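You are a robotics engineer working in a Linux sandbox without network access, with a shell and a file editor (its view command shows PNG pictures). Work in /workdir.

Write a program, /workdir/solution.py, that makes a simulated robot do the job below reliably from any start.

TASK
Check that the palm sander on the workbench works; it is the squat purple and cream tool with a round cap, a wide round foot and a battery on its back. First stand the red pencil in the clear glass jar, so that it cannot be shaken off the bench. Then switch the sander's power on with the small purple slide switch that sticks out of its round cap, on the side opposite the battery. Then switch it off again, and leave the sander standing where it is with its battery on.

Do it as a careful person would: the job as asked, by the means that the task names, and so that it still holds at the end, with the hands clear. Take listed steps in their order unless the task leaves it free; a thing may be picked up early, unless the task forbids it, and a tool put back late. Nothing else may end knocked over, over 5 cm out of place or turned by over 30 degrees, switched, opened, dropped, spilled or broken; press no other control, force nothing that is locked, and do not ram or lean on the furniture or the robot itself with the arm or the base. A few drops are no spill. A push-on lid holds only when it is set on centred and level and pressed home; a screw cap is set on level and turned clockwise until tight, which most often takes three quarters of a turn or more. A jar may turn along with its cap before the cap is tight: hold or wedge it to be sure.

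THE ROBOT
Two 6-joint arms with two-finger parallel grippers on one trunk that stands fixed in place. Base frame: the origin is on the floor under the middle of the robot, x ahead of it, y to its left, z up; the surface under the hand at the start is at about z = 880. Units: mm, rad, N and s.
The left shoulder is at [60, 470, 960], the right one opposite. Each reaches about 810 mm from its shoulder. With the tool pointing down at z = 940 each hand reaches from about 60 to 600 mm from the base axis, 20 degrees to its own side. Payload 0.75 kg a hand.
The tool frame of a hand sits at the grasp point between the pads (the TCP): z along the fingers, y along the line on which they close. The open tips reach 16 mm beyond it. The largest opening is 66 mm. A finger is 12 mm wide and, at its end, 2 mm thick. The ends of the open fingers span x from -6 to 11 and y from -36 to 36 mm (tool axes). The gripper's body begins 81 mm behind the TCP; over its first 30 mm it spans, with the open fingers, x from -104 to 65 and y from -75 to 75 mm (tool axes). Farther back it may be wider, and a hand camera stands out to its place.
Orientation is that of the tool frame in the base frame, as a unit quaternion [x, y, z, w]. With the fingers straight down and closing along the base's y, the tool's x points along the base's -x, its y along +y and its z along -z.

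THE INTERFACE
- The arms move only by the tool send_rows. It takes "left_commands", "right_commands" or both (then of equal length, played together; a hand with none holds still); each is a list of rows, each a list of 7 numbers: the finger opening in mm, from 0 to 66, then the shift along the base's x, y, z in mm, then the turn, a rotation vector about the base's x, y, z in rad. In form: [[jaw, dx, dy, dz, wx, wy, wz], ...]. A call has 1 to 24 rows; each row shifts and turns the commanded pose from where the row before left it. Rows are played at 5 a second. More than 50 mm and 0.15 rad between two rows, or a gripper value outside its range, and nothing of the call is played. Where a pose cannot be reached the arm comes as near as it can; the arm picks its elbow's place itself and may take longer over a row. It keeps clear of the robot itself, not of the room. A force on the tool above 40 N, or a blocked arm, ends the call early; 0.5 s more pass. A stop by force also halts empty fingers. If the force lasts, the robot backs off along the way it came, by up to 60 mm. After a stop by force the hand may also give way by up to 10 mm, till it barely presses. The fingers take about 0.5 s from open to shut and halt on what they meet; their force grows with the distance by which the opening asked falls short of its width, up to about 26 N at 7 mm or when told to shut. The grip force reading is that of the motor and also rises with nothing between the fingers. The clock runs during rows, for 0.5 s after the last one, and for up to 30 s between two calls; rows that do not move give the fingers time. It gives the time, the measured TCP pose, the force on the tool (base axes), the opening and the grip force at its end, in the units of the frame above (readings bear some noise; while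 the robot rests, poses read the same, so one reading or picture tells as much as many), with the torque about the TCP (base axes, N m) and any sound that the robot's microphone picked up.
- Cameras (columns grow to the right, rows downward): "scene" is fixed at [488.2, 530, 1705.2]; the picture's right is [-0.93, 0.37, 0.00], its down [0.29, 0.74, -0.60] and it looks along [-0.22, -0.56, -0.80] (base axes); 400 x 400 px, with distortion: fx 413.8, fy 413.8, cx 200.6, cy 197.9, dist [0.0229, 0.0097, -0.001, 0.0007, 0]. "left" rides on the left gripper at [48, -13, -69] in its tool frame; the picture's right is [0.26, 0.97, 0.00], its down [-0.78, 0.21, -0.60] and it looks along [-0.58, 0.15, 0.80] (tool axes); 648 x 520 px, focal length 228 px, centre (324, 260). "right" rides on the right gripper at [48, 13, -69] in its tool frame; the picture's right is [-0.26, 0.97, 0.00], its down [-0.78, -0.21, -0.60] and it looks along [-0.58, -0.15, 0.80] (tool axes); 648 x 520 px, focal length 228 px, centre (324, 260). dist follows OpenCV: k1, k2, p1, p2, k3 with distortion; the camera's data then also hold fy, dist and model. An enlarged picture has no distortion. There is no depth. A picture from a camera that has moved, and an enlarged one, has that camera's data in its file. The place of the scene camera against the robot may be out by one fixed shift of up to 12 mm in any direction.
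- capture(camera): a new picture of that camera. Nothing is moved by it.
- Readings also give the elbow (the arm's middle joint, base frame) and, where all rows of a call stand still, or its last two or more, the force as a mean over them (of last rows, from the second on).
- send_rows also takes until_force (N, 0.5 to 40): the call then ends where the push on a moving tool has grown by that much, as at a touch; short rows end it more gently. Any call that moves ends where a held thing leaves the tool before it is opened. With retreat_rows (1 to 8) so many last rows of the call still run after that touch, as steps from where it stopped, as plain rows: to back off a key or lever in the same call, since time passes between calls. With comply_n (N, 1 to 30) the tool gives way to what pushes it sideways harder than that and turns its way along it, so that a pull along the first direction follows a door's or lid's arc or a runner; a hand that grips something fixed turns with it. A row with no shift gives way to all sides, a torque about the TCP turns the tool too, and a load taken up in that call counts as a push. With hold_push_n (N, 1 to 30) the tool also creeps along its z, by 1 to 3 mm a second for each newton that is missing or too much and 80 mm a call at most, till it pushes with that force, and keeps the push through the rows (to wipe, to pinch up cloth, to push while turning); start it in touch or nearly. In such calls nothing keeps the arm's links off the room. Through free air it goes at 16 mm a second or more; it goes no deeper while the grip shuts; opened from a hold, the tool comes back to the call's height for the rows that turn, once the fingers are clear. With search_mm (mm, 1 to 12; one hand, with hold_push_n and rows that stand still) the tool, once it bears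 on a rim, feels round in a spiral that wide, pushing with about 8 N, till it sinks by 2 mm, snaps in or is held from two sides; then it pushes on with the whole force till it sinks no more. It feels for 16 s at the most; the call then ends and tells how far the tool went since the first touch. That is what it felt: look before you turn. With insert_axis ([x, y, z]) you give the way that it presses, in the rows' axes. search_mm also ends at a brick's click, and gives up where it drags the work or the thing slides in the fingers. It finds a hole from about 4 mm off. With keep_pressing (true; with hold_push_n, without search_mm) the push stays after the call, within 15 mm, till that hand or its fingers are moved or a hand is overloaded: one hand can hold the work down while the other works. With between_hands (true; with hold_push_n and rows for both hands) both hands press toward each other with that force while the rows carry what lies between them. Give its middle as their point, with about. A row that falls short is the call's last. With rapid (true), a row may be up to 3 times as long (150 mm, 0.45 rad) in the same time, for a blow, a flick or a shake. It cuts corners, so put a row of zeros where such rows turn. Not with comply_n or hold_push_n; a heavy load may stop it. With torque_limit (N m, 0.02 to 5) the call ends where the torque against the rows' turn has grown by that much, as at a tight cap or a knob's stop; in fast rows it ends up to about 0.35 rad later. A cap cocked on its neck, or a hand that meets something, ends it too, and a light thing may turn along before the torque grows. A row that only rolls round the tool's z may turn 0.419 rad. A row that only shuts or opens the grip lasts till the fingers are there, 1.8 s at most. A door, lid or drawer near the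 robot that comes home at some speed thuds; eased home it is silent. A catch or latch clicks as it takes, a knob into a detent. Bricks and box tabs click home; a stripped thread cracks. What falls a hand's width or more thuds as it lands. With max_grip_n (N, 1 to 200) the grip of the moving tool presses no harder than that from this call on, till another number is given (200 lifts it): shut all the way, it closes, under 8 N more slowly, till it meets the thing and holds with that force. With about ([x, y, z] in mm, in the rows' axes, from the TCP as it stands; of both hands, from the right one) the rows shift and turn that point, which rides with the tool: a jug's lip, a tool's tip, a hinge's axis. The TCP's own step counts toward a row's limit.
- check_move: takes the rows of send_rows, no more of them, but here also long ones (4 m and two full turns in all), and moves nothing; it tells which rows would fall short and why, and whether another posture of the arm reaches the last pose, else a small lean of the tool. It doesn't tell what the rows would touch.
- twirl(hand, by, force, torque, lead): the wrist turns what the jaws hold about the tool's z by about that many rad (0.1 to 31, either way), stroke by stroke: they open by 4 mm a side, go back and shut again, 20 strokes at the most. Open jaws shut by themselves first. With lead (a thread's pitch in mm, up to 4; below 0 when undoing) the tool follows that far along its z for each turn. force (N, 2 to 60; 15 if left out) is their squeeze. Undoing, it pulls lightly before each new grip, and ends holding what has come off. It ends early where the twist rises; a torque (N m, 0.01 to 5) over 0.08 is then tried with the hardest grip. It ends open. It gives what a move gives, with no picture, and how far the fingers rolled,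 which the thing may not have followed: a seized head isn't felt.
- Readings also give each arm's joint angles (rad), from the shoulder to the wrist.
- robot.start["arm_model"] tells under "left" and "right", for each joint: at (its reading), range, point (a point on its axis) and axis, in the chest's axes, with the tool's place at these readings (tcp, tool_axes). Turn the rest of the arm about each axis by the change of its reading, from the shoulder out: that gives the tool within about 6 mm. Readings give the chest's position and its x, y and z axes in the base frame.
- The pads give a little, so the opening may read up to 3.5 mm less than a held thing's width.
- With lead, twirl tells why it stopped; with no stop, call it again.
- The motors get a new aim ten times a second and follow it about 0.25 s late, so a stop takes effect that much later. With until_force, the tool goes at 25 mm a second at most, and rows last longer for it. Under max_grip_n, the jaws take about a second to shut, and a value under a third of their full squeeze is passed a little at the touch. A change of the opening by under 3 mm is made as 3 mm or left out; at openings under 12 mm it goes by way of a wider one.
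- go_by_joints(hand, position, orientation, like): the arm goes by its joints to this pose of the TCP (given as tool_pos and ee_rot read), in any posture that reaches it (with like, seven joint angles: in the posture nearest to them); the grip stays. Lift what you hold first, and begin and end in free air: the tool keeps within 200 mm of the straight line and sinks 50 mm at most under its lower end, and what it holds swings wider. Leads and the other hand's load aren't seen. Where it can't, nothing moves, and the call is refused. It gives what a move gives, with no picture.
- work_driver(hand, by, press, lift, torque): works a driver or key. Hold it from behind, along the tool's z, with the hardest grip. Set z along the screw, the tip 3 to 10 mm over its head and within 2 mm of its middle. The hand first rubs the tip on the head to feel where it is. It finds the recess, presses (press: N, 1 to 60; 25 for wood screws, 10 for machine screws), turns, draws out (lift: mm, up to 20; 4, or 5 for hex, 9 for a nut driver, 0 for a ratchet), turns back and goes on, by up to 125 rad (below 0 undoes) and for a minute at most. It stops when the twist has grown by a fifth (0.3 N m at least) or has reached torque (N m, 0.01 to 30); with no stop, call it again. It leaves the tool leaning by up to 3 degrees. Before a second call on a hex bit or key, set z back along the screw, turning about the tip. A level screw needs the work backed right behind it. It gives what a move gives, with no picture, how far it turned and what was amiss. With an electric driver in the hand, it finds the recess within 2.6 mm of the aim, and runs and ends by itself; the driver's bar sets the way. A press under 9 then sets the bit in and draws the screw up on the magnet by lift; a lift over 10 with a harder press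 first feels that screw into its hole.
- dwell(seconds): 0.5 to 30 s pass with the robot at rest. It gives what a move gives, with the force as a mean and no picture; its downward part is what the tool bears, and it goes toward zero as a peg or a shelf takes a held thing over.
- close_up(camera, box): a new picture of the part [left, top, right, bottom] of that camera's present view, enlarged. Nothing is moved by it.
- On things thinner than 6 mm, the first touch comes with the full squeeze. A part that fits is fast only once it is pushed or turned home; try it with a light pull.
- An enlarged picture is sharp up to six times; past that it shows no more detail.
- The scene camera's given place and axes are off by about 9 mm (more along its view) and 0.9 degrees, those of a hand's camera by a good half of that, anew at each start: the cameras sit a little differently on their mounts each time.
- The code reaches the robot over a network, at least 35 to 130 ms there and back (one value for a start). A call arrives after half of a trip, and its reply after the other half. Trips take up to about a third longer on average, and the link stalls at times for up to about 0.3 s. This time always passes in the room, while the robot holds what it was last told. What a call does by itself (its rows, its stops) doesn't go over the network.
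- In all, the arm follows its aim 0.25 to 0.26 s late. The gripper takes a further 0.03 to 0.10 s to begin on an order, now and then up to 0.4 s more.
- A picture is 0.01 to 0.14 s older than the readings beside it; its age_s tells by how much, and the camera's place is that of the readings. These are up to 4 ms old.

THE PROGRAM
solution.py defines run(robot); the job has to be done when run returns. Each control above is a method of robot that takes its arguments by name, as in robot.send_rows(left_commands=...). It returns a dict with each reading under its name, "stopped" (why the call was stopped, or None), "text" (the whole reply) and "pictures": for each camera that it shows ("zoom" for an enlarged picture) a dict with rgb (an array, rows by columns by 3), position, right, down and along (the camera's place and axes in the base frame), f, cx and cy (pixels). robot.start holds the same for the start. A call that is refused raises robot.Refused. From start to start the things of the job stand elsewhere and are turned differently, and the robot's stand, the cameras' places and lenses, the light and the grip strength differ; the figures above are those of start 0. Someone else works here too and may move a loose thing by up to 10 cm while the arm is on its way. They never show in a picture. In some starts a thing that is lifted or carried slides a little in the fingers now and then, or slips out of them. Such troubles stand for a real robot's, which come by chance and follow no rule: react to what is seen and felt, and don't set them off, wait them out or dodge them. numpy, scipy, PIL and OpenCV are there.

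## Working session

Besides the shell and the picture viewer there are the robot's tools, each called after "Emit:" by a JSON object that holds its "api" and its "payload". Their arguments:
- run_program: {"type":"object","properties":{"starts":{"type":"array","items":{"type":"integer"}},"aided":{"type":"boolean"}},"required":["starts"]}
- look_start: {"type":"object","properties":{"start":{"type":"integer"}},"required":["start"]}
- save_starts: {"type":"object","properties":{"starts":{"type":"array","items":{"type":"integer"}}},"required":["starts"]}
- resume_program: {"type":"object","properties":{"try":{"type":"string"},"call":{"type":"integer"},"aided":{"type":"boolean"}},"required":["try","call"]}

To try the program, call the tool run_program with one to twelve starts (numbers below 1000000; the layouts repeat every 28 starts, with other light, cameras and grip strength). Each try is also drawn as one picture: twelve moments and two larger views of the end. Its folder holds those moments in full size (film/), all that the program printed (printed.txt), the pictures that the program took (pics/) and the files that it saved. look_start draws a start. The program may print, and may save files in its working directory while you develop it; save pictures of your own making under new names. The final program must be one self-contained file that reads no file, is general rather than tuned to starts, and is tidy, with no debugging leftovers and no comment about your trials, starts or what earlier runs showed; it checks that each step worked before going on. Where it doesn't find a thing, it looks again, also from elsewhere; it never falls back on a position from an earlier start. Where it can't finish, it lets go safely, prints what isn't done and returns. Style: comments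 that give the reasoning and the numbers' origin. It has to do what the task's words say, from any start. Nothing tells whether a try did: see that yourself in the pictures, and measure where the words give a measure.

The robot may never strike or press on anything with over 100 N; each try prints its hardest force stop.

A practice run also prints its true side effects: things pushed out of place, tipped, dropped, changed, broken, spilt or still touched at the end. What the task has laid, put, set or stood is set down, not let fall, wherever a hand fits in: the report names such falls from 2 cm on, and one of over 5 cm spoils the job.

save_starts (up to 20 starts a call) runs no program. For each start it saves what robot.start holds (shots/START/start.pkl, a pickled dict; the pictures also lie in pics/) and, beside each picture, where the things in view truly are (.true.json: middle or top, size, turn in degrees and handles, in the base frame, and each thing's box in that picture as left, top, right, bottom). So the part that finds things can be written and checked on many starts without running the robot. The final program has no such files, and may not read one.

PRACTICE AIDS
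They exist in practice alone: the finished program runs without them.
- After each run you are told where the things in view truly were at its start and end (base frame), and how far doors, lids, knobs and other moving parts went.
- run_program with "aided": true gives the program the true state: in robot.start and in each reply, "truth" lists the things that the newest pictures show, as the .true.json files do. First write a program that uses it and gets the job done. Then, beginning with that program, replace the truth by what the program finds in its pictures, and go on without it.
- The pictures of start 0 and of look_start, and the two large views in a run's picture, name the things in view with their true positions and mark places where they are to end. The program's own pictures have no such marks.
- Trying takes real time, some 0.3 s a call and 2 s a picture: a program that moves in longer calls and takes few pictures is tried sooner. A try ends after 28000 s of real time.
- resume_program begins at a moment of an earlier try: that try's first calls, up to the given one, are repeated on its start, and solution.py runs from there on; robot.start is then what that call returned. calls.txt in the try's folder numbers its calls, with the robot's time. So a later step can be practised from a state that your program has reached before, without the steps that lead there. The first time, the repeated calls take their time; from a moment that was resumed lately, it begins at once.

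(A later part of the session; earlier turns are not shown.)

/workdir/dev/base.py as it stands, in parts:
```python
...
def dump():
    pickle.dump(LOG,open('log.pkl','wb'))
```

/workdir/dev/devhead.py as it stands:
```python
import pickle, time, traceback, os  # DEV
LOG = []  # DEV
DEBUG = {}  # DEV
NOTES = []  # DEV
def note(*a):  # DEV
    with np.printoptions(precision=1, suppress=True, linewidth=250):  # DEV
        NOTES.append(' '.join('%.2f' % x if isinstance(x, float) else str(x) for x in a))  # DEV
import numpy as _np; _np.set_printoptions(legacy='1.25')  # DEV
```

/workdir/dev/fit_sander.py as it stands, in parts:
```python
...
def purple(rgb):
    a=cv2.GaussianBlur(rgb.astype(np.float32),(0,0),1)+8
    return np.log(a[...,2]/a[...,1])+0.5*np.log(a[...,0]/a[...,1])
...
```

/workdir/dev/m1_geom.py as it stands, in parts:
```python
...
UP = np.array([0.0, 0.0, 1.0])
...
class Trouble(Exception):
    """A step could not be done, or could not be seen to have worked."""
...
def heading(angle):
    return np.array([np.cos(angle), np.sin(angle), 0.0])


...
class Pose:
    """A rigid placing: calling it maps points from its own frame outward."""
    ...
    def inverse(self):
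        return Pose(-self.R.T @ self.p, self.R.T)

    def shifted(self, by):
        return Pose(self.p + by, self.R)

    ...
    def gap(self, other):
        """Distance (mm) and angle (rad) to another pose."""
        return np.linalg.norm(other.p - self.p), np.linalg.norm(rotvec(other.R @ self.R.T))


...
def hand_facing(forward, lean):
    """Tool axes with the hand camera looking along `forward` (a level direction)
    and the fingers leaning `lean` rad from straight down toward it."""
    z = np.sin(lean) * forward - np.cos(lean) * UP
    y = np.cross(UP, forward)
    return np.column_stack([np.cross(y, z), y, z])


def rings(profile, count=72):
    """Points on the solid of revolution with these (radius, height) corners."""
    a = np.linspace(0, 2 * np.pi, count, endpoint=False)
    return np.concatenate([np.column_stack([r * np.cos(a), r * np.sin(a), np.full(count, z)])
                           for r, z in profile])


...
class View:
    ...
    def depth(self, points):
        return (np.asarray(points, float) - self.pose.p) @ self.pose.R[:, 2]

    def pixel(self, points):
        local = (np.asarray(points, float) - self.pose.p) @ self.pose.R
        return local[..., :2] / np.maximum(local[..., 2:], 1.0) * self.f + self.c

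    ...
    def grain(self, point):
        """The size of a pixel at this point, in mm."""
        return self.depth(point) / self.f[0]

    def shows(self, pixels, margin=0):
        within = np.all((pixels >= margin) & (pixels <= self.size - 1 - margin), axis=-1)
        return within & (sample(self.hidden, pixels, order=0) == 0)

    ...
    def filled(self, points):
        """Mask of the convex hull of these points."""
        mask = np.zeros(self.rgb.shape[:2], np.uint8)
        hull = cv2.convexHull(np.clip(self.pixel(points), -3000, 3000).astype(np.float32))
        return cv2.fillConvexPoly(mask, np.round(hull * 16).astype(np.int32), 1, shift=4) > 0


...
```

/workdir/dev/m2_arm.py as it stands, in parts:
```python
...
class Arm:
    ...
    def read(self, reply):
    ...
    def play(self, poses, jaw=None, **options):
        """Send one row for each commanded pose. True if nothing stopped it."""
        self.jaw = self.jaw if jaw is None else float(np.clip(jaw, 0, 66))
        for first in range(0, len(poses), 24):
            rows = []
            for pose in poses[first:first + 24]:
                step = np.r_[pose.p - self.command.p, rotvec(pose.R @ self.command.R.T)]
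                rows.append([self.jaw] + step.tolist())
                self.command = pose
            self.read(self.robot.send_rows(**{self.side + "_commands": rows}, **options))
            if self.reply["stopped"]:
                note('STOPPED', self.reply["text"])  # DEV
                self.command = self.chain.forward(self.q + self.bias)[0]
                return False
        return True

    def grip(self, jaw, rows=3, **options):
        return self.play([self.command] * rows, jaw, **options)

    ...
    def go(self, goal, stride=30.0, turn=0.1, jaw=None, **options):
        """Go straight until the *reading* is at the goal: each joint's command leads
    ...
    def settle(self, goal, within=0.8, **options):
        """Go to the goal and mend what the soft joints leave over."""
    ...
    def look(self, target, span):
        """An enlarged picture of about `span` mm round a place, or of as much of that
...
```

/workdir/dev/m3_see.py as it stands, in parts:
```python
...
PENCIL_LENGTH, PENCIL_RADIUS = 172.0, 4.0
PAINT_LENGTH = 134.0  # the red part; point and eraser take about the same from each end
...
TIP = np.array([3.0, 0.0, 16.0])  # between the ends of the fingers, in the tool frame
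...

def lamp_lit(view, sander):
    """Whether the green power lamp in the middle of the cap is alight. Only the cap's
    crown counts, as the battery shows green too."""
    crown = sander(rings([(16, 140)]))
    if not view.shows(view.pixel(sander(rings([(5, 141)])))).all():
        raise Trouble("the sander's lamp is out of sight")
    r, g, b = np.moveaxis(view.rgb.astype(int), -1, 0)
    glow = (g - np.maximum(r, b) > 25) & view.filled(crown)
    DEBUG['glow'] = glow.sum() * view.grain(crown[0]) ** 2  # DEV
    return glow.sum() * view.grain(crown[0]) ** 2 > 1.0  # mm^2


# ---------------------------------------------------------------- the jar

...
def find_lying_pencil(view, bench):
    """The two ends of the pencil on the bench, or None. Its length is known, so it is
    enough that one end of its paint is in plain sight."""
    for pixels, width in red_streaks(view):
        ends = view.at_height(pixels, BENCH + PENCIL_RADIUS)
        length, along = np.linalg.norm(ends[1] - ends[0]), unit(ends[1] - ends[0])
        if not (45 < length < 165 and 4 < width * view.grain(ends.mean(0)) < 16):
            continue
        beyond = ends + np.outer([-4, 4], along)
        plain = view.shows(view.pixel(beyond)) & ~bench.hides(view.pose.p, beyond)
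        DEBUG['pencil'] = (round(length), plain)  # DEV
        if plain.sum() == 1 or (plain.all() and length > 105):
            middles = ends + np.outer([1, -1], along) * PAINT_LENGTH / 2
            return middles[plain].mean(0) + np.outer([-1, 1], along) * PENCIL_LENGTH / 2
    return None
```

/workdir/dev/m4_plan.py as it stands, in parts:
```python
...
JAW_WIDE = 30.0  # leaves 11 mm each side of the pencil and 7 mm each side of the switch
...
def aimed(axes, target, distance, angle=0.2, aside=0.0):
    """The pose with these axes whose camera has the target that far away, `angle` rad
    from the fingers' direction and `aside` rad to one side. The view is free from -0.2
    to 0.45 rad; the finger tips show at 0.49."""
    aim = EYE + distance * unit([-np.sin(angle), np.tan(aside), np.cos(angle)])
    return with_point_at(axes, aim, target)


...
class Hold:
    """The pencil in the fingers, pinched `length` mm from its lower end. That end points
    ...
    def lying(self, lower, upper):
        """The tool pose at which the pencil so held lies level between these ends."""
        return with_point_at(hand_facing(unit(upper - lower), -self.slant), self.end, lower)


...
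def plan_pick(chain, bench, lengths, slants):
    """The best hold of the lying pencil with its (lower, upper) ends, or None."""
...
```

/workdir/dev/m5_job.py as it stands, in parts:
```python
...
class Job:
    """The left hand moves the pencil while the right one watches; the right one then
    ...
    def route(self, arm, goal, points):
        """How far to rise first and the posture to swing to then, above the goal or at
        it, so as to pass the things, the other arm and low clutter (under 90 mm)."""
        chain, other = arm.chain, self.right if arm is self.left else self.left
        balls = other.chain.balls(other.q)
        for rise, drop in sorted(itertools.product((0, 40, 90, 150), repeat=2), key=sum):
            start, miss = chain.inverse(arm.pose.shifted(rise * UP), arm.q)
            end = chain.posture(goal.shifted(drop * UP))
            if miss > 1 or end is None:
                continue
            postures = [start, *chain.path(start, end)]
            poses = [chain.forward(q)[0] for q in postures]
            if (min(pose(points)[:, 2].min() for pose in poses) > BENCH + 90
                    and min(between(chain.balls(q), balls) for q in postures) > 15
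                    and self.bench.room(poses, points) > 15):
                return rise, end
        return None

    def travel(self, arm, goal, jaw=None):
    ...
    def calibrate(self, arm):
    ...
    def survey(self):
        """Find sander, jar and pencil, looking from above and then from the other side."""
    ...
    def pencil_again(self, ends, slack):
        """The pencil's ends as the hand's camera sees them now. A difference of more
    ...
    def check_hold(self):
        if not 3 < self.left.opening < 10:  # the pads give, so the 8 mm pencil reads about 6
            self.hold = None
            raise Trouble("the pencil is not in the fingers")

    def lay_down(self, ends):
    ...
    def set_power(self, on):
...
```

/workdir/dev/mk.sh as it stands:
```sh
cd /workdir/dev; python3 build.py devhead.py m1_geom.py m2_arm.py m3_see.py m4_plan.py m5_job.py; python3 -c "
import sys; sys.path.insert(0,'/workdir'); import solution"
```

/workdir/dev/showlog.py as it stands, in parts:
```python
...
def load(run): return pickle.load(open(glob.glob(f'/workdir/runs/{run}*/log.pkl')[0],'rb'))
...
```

View /workdir/pics/m.png

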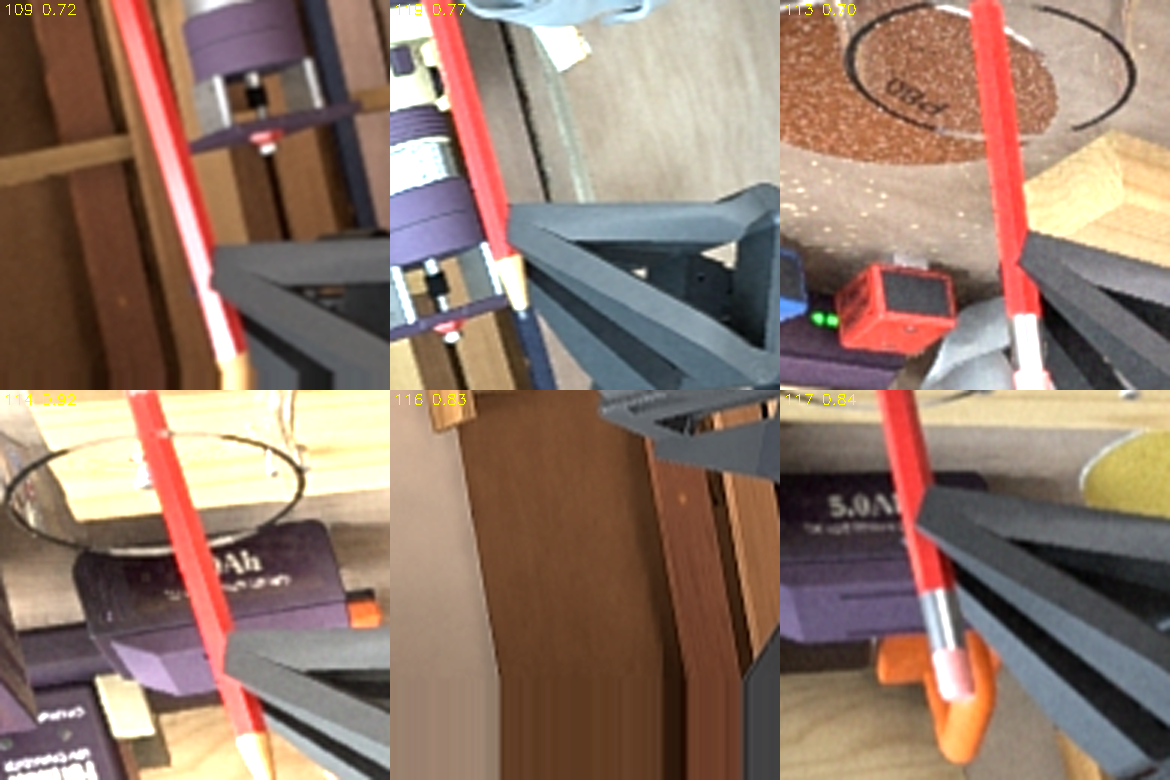

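```bash
cd /workdir/dev; cat build.py; python3 - <<'EOF'
s=open('m3_see.py').read()
old=s[s.index("def lamp_lit"):s.index("# ---------------------------------------------------------------- the jar")]
new='''def lamp_lit(view, sander):
    """Whether the power lamp in the middle of the cap is alight: a white spot in a halo
    of about 55 mm^2 that is greener than the cap. Only the cap's crown counts, as the
    battery shows green too."""
    if not view.shows(view.pixel(sander(rings([(5, 141)])))).all():
        raise Trouble("the sander's lamp is out of sight")
    crown = view.purple[view.filled(sander(rings([(16, 140)])))]
    halo = np.sum(crown < np.median(crown) - 0.2) * view.grain(sander(140 * UP)) ** 2
    DEBUG['glow'] = halo  # DEV
    return halo > 15


'''
s=s.replace(old,new)
old=s[s.index("        if plain.sum() == 1 or"):s.index("    return None",s.index("        if plain.sum() == 1 or"))]
new='''        if plain.all() and length < 120:  # a glint has paled a part; it lies toward the far end
            plain = np.arange(2) == np.argmin(view.depth(ends))
        if plain.any():
            middles = ends + np.outer([1, -1], along) * PAINT_LENGTH / 2
            return middles[plain].mean(0) + np.outer([-1, 1], along) * PENCIL_LENGTH / 2
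'''
s=s.replace(old,new)
open('m3_see.py','w').write(s)
s=open('m2_arm.py').read()
s=s.replace("""note('STOPPED', self.reply["text"])  # DEV""","""note('STOPPED', self.reply['time_s'], self.pose.p, self.reply["stopped"][:70])  # DEV""")
open('m2_arm.py','w').write(s)
EOF
cat > x1.py <<'EOF'


def run(robot):
    job = Job(robot); arm = job.left; right = job.right
    def st(tag):
        r = arm.reply
        note('    ', tag, arm.pose.p, 'open', arm.opening, 'F', np.array(r.get('left_mean force', r['left_ft_force'])), r['left_finger_force'])
    try:
        job.travel(right, right.rest); job.survey(); job.calibrate(arm)
        show = Pose([330, 150, 1130], hand_facing(heading(np.pi), 0))
        eye = aimed(hand_facing(heading(np.pi / 2), 1.37), show(TIP), 240, 0.2)
        ends0 = None
        for name, slant in (('A', 25), ('B', 25), ('C', 25), ('B', 10), ('B', 0), ('A', 0), ('C', 10)):
            try:
                if ends0 is None:
                    hold, ends = plan_pick(arm.chain, job.bench, (135,), np.radians([slant]))
                else:
                    hold, ends = Hold(135, np.radians(slant)), ends0
                job.travel(arm, hold.lying(*ends).shifted(150 * UP), JAW_WIDE)
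                for height, slack in ((70, 55), (22, 30), (22, 25), (22, 25)):
                    ends = job.pencil_again(ends, slack)
                    pose = hold.lying(*ends)
                    if arm.pose.gap(pose.shifted(22 * UP))[0] < 6:
                        break
                    arm.settle(pose.shifted(height * UP), within=2, stride=20)
                note('VARIANT', name, slant, 'nominal', pose.p)
                arm.go(pose.shifted(8 * UP), stride=8); st('go')
                arm.press(3, 6); st('press')
                if name == 'A':
                    arm.grip(15, rows=2); st('15'); arm.press(3, 3); st('press'); arm.grip(0, rows=2, max_grip_n=200); st('shut')
                elif name == 'B':
                    arm.press(4, 3, jaw=15); st('15'); arm.press(4, 3); st('press'); arm.press(4, 4, jaw=0); st('shut')
                else:
                    arm.press(8, 3, jaw=14); st('14'); arm.press(8, 3); st('press')
                    arm.play([arm.command] * 6, 0, hold_push_n=8, insert_axis=[0, 0, -1], max_grip_n=10); st('soft')
                    arm.play([arm.command] * 3, 0, hold_push_n=8, insert_axis=[0, 0, -1], max_grip_n=200); st('shut')
                arm.go(arm.pose.shifted(40 * UP), stride=10); st('lift')
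                job.hold = hold; job.check_hold(); ends0 = ends
                job.travel(arm, show); job.travel(right, eye, 66); st('shown')
                DEBUG['tag'] = 'side %s %d' % (name, slant)
                right.look(show(TIP), 100)
                job.lay_down(ends)
            except Trouble as t:
                note('TROUBLE', t); job.hold = None; ends0 = None
                job.travel(right, right.rest); job.survey()
        job.travel(right, right.rest); job.travel(arm, arm.rest)
        press = right.press
        def logged(*a, **k):
            ok = press(*a, **k); r = right.reply
            note('    press', a, job.bench.sander.inverse()(right.pose(TIP)), 'F', job.bench.sander.R.T @ np.array(r.get('right_mean force', r['right_ft_force'])), 'open', right.opening, [t.get('now') for t in r.get('truth', []) if t['name'] == 'sander switch'])
            return ok
        right.press = logged
        job.set_power(True); job.set_power(False)
    except Exception:
        print(traceback.format_exc()[-900:])
    print([n for n in NOTES if n.startswith(('TROUBLE', 'STOPPED'))][:8])
    open('notes.txt', 'w').write('\n'.join(NOTES)); pickle.dump(LOG, open('log.pkl', 'wb'))
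EOF
python3 build.py devhead.py m1_geom.py m2_arm.py m3_see.py m4_plan.py m5_job.py x1.py
```

```text
import sys
files=sys.argv[1:]
open('/workdir/solution.py','w').write(''.join(open('/workdir/dev/'+f).read() for f in files))
```

Emit:
{"api": "run_program", "payload": {"starts": [113,110], "aided": true}}

```text
start 113: the program ran to its end; ended at 447 s after 289 calls; force stops 0; side effects: none; picture: runs/014_start113/film.png
truly, at the start (base frame, mm): pencil middle [344.0, 84.0, 884.0], turned -70.0 degrees; glass brush jar middle [447.0, 262.0, 934.0], turned -76.0 degrees; sander switch middle [445.0, -125.0, 1002.0], slid to 0.0 (shut 0.0, open 9.0); four amp hour battery middle [450.0, -5.0, 972.0], turned -90.0 degrees; palm sander middle [452.0, -80.0, 951.0], turned -90.0 degrees; medium sanding disc middle [450.0, -80.0, 881.0], turned -90.0 degrees; pine cleat middle [592.0, 160.0, 894.0], turned -90.0 degrees; purple driver bit middle [605.0, -184.0, 909.0], turned to -0.0 degrees (shut 0.0, open 360.0)
truly, at the end (base frame, mm): pencil middle [356.0, 88.0, 884.0], turned -73.0 degrees; glass brush jar middle [447.0, 262.0, 934.0], turned -76.0 degrees; sander switch middle [446.0, -125.0, 1002.0], slid to 0.1 (shut 0.0, open 9.0); palm sander middle [452.0, -80.0, 951.0], turned -90.0 degrees; four amp hour battery middle [450.0, -5.0, 972.0], turned -90.0 degrees; medium sanding disc middle [450.0, -80.0, 881.0], turned -90.0 degrees; purple driver bit middle [605.0, -184.0, 909.0], turned to -0.0 degrees (shut 0.0, open 360.0); purple driver trigger middle [661.0, -136.0, 911.0], slid to -0.0 (shut 0.0, open 8.0); purple driver direction switch middle [682.0, -150.0, 907.0], slid to -4.0 (shut -4.0, open 4.0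); impact driver middle [686.0, -126.0, 915.0], turned -90.0 degrees; four amp hour battery middle [679.0, -12.0, 917.0], turned -90.0 degrees; pencilled plywood panel middle [630.0, -350.0, 889.0], turned -92.0 degrees; fourth cleat screw middle [592.0, 82.0, 909.0], slid to 8.0 (shut 0.0, open 8.0); middle workbench drawer middle [505.0, -50.0, 737.0], slid to 0.0 (shut 0.0, open 380.0); third cleat screw middle [592.0, 134.0, 909.0], slid to 8.0 (shut 0.0, open 8.0); pine cleat middle [592.0, 160.0, 894.0], turned -90.0 degrees
truly, parts that move: sander switch slides from 0 (shut) to 9 (open) mm: 0 at the start, 0 to 9 on the way, 0.1 at the end; purple driver bit turns from 0 (shut) to 360 (open) degrees: -0 at the start, -0 to -0 on the way, -0 at the end; fourth cleat screw slides from 0 (shut) to 8 (open) mm: 8 at the start, 8 to 8 on the way, 8 at the end; left workbench drawer slides from 0 (shut) to 380 (open) mm: 0 at the start, 0 to 0 on the way, 0 at the end; middle workbench drawer slides from 0 (shut) to 380 (open) mm: 0 at the start, 0 to 0 on the way, 0 at the end; purple driver trigger slides from 0 (shut) to 8 (open) mm: -0 at the start, -0 to -0 on the way, -0 at the end; purple driver direction switch slides from -4 (shut) to 4 (open) mm: -4 at the start, -4 to -4 on the way, -4 at the end; right workbench drawer slides from 0 (shut) to 380 (open) mm: 0 at the start, 0 to 0 on the way, 0 at the end
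['TROUBLE the left hand finds no free way', 'TROUBLE the left hand finds no free way', 'TROUBLE the left hand finds no free way', 'TROUBLE the left hand finds no free way', 'TROUBLE the left hand finds no free way']

start 110: the program ran to its end; ended at 22 s after 15 calls; force stops 0; side effects: none; picture: runs/014_start110/film.png
truly, at the start (base frame, mm): pencil middle [281.0, 223.0, 884.0], turned -85.0 degrees; glass brush jar middle [363.0, 195.0, 934.0], turned 90.0 degrees; sander switch middle [396.0, -75.0, 1002.0], slid to 0.0 (shut 0.0, open 9.0); four amp hour battery middle [400.0, 45.0, 972.0], turned -90.0 degrees; palm sander middle [402.0, -30.0, 951.0], turned -90.0 degrees; sanding block middle [560.0, -457.0, 895.0], turned -6.0 degrees; pine cleat middle [542.0, 210.0, 894.0], turned -90.0 degrees; medium sanding disc middle [400.0, -30.0, 881.0], turned -90.0 degrees; steel parts dish middle [575.0, -585.0, 901.0], turned -90.0 degrees; pencilled plywood panel middle [580.0, -300.0, 889.0], turned -92.0 degrees; four amp hour battery middle [629.0, 38.0, 917.0], turned -90.0 degrees
truly, at the end (base frame, mm): pencil middle [281.0, 223.0, 884.0], turned -85.0 degrees; glass brush jar middle [363.0, 195.0, 934.0], turned 90.0 degrees; sander switch middle [396.0, -75.0, 1002.0], slid to 0.0 (shut 0.0, open 9.0); coarse sanding disc middle [580.0, 415.0, 881.0], turned -95.0 degrees; pine cleat middle [542.0, 210.0, 894.0], turned -90.0 degrees; left workbench drawer middle [454.0, 404.0, 737.0], slid to 0.0 (shut 0.0, open 380.0); four amp hour battery middle [400.0, 45.0, 972.0], turned -90.0 degrees; fine sanding disc middle [680.0, 310.0, 881.0], turned -70.0 degrees; thick pine board middle [590.0, 640.0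, 897.0], turned -87.0 degrees; sanding block middle [560.0, -457.0, 895.0], turned -6.0 degrees; palm sander middle [402.0, -30.0, 951.0], turned -90.0 degrees; medium sanding disc middle [400.0, -30.0, 881.0], turned -90.0 degrees; pencilled plywood panel middle [580.0, -300.0, 889.0], turned -92.0 degrees; steel parts dish middle [575.0, -585.0, 901.0], turned -90.0 degrees; track stop middle [750.0, 432.0, 899.0], turned -101.0 degrees
truly, parts that move: sander switch slides from 0 (shut) to 9 (open) mm: 0 at the start, 0 to 0 on the way, 0 at the end; left workbench drawer slides from 0 (shut) to 380 (open) mm: 0 at the start, 0 to 0 on the way, 0 at the end; first cleat screw slides from 0 (shut) to 8 (open) mm: 8 at the start, 8 to 8 on the way, 8 at the end
Traceback (most recent call last):
  File "solution.py", line 1407, in run
    hold, ends = plan_pick(arm.chain, job.bench, (135,), np.radians([slant]))
    ^^^^^^^^^^
TypeError: cannot unpack non-iterable NoneType object

[]
```

```bash
cd /workdir/runs; grep -E "^     (go|press|15|14|soft|shut|lift|shown)|VARIANT|^    press|TROUBLE|^travel|^pinch|^survey" 014_start113/notes.txt | cut -c1-130 | head -60;  grep -E "^    press \(|^pinch" 014_start113/notes.txt | sed 's/array//' | cut -c1-150; grep survey 014_start110/notes.txt | cut -c1-200
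```

```text
travel right [ 280.  -422.8 1180. ] rise 0
travel left [ 292.7  160.  1207.3] rise 0
survey [438.9 -88.1 880. ] [448.8 254.7 880. ] [340.1  75.5 884. ] {'guess': [0.69, 0.42], 'share': 0.81, 'jar': [(0.85, 0.89, 6, 
travel left [ 344.   420.  1022.8] rise 0
travel left [ 322.4  129.5 1043.6] rise 0
VARIANT A 25 nominal [325.1 134.9 893.6]
     go [325.6 135.5 900.8] open 30.00 F [-0.6  2.   3.3] 0.10
     press [325.6 134.7 895.2] open 29.80 F [ 2.5 -1.1  8.7] 0.00
     15 [326.9 135.2 894.8] open 14.90 F [ 4.8 -2.3 11.7] 0.30
     press [326.8 135.2 894.8] open 14.90 F [ 3.3 -1.4  8.6] 0.30
     shut [326.7 135.2 895. ] open 5.50 F [ 3.3 -0.7  6.3] 33.50
     lift [325.5 133.3 933.9] open 5.50 F [ 0.2  0.  -8.9] 32.90
travel left [ 280.2  423.2 1180. ] rise 150
travel left [ 330.  150. 1130.] rise 0
travel right [ 333.   -12.8 1147.5] rise 0
     shown [ 331.2  150.  1126.7] open 5.50 F [ 14.  -17.5  12.6] 33.20
travel left [ 325.1  134.9 1043.6] rise 40
travel left [ 325.1  134.9 1043.6] rise 90
VARIANT B 25 nominal [328.6 141.1 893.6]
     go [330.5 141.4 901.6] open 30.50 F [ 2.3 -2.3  7.1] 0.10
     press [330.3 141.2 895.9] open 30.50 F [ 2.3 -1.6  6.5] 0.00
     15 [330.7 140.8 895.1] open 15.10 F [-1.5  2.6  9.3] 0.10
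     press [330.6 140.9 895. ] open 15.40 F [-0.4  2.1  9.8] 0.30
     shut [331.7 139.7 894.7] open 5.50 F [ 1.3  0.2 10.8] 32.50
     lift [331.5 138.5 931.2] open 5.50 F [ 4.1 -3.4 -4.6] 32.60
TROUBLE the left hand finds no free way
travel right [ 280.  -422.8 1180. ] rise 0
travel left [ 292.7  160.  1207.3] rise 90
survey [438.5 -84.9 880. ] [446.7 258.1 880. ] [348.1  76.9 884. ] {'guess': [0.58, 0.42], 'share': 0.83, 'jar': [(0.85, 0.9, 6, 0
travel left [ 327.7  129.9 1043.6] rise 0
VARIANT C 25 nominal [331.2 133.1 893.6]
     go [330.4 133.7 900.9] open 30.00 F [ 3.3 -1.3  7. ] 0.10
     press [330.4 133.2 895.5] open 30.00 F [ 2.1 -1.5  6.8] 0.00
     14 [331.1 133.  894.7] open 13.70 F [ 0.7  1.8 14.8] 0.00
     press [330.9 133.1 894.8] open 13.70 F [-2.1  4.2 11.6] 0.00
     soft [332.  132.7 894.6] open 6.00 F [ 2.7  0.5 13.1] 10.60
     shut [332.2 132.7 894.6] open 5.50 F [-0.2  2.3 11. ] 33.50
     lift [330.9 132.4 925.2] open 5.50 F [ 0.5  1.3 -9.7] 32.70
TROUBLE the left hand finds no free way
travel right [ 280.  -422.8 1180. ] rise 0
travel left [ 292.7  160.  1207.3] rise 90
survey [438.9 -84.9 880. ] [447. 258. 880.] [347.3  73.5 884. ] {'guess': [0.58, 0.39], 'share': 0.84, 'jar': [(0.86, 0.91, 6, 0)]
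travel left [ 327.8  123.9 1045.3] rise 0
VARIANT B 10 nominal [333.  127.6 895.3]
     go [332.5 127.7 903.4] open 30.00 F [ 2.8 -1.1  6.8] 0.10
     press [332.5 127.5 896.3] open 30.00 F [ 2.5 -2.1  6.5] 0.30
     15 [332.3 127.2 895.9] open 14.90 F [ 3.2 -2.1  9.6] 0.20
     press [332.3 127.3 895.9] open 14.90 F [ 1.9 -1.4  9.7] 0.10
     shut [332.6 127.  895.5] open 5.50 F [ 0.7  0.9 10.8] 33.10
     lift [332.  126.7 932.9] open 5.50 F [-0.4  1.3 -9.2] 33.50
travel left [ 330.  150. 1130.] rise 150
travel right [ 333.   -12.8 1147.5] rise 0
     shown [ 330.5  150.7 1127.5] open 5.50 F [ 3.6 -5.6  9. ] 33.10
travel left [ 333.   127.6 1045.3] rise 0
travel left [ 333.7  125.7 1046. ] rise 90
VARIANT B 0 nominal [342.6 127.6 896. ]
     go [343.3 125.3 905.4] open 30.50 F [ 1.9 -1.9  6.1] 0.00
     press [343.2 125.2 896.1] open 30.50 F [ 2.6 -2.4  6.4] 0.20
     15 [343.6 125.3 895.8] open 15.60 F [ 4.  -3.7  9.3] 0.50
     press [343.6 125.3 895.8] open 15.60 F [ 4.  -3.2  9.7] 0.40
pinch 15.40
    press (6, 4) [ 47.7  -1.4 112.6] F [-1.1  4.5 13.2] open 15.40 [3.4]
    press (6, 1, ([ 3. , -0.1, -0. ])) [ 47.7  -1.5 112.6] F [ 12.3 -15.8   0.5] open 15.40 [3.4]
    press (6, 1, ([ 3. , -0.1, -0. ])) [ 47.7   1.3 112.4] F [ 10.4 -13.6   3.8] open 15.40 [6.3]
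    press (6, 1, ([ 3. , -0.1, -0. ])) [ 47.5   4.  112.5] F [ 10.7 -13.9   4.9] open 15.40 [9.0]
pinch 15.10
    press (6, 4) [ 47.9   4.  115.2] F [-8.7 14.6  5.4] open 15.10 [8.9]
    press (6, 1, ([-3. ,  0.1,  0. ])) [ 48.    3.7 115.2] F [-10.6  19.1   9.3] open 15.10 [8.9]
    press (6, 1, ([-3. ,  0.1,  0. ])) [ 48.2   0.9 115. ] F [-10.6  19.    8. ] open 15.40 [6.1]
    press (6, 1, ([-3. ,  0.1,  0. ])) [ 47.9  -2.6 114.9] F [-8.  16.   9.2] open 15.40 [2.5]
    press (6, 1, ([-3. ,  0.1,  0. ])) [ 48.3  -5.  114.9] F [-10.1  17.9  10.8] open 15.40 [0.4]
  look 0 survey left t 10.40 [ 292.7  160.9 1207.1] open 66.00
survey [426.5 -23.7 880. ] [373.3 199.4 880. ] [302.  143.3 884. ] {'guess': [0.6, 0.28], 'share': 0.65, 'jar': [(0.73, 0.7, 4, 2)], 'pencil': (58, array([ True,  True]))}
```

```bash
cd /workdir/dev; python3 - <<'EOF'
from lampshow import *
L=pickle.load(open('/workdir/runs/013_start113/log.pkl','rb')); lines=open('/workdir/runs/013_start113/notes.txt').read().split('\n')
i=[i for i,l in enumerate(lines) if l.startswith('pressed')][0]; k=int(lines[i+1].split()[1])
print('\n'.join(l for l in L[k]['reply']['text'].split('\n') if not l.startswith(('right','chest'))))
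L=pickle.load(open('/workdir/runs/014_start113/log.pkl','rb')); ims=[]
for e in L:
    if e['tag'].startswith('side'):
        im=np.clip(e['pic']['rgb']*1.5,0,255).astype(np.uint8); im=cv2.resize(im,(520,417)); cv2.putText(im,e['tag'],(3,20),0,0.7,(255,255,0),2); ims.append(im)
cv2.imwrite('/workdir/pics/m.png',np.hstack(ims)[...,::-1])
EOF
```

```text
time_s: 39.5
left_tool_pos: [325.1, 135.7, 895.1]
left_ee_rot: [0.787, -0.578, 0.174, 0.129]
left_ft_force: [1.8, -1.3, 7.9]
left_mean force: [2.65, -1.55, 6.72]
left_moment: [0.24, 0.21, -0.12]
left_opening: 30.0
left_finger_force: 0.0
left_joint angles: [0.813, 0.148, 0.0, 2.032, 0.342, 0.592, 2.436]
left_elbow: [130.9, 395.2, 1247.9]
left joints allow a turn about the tool's z of: [5.411, -0.524]
```

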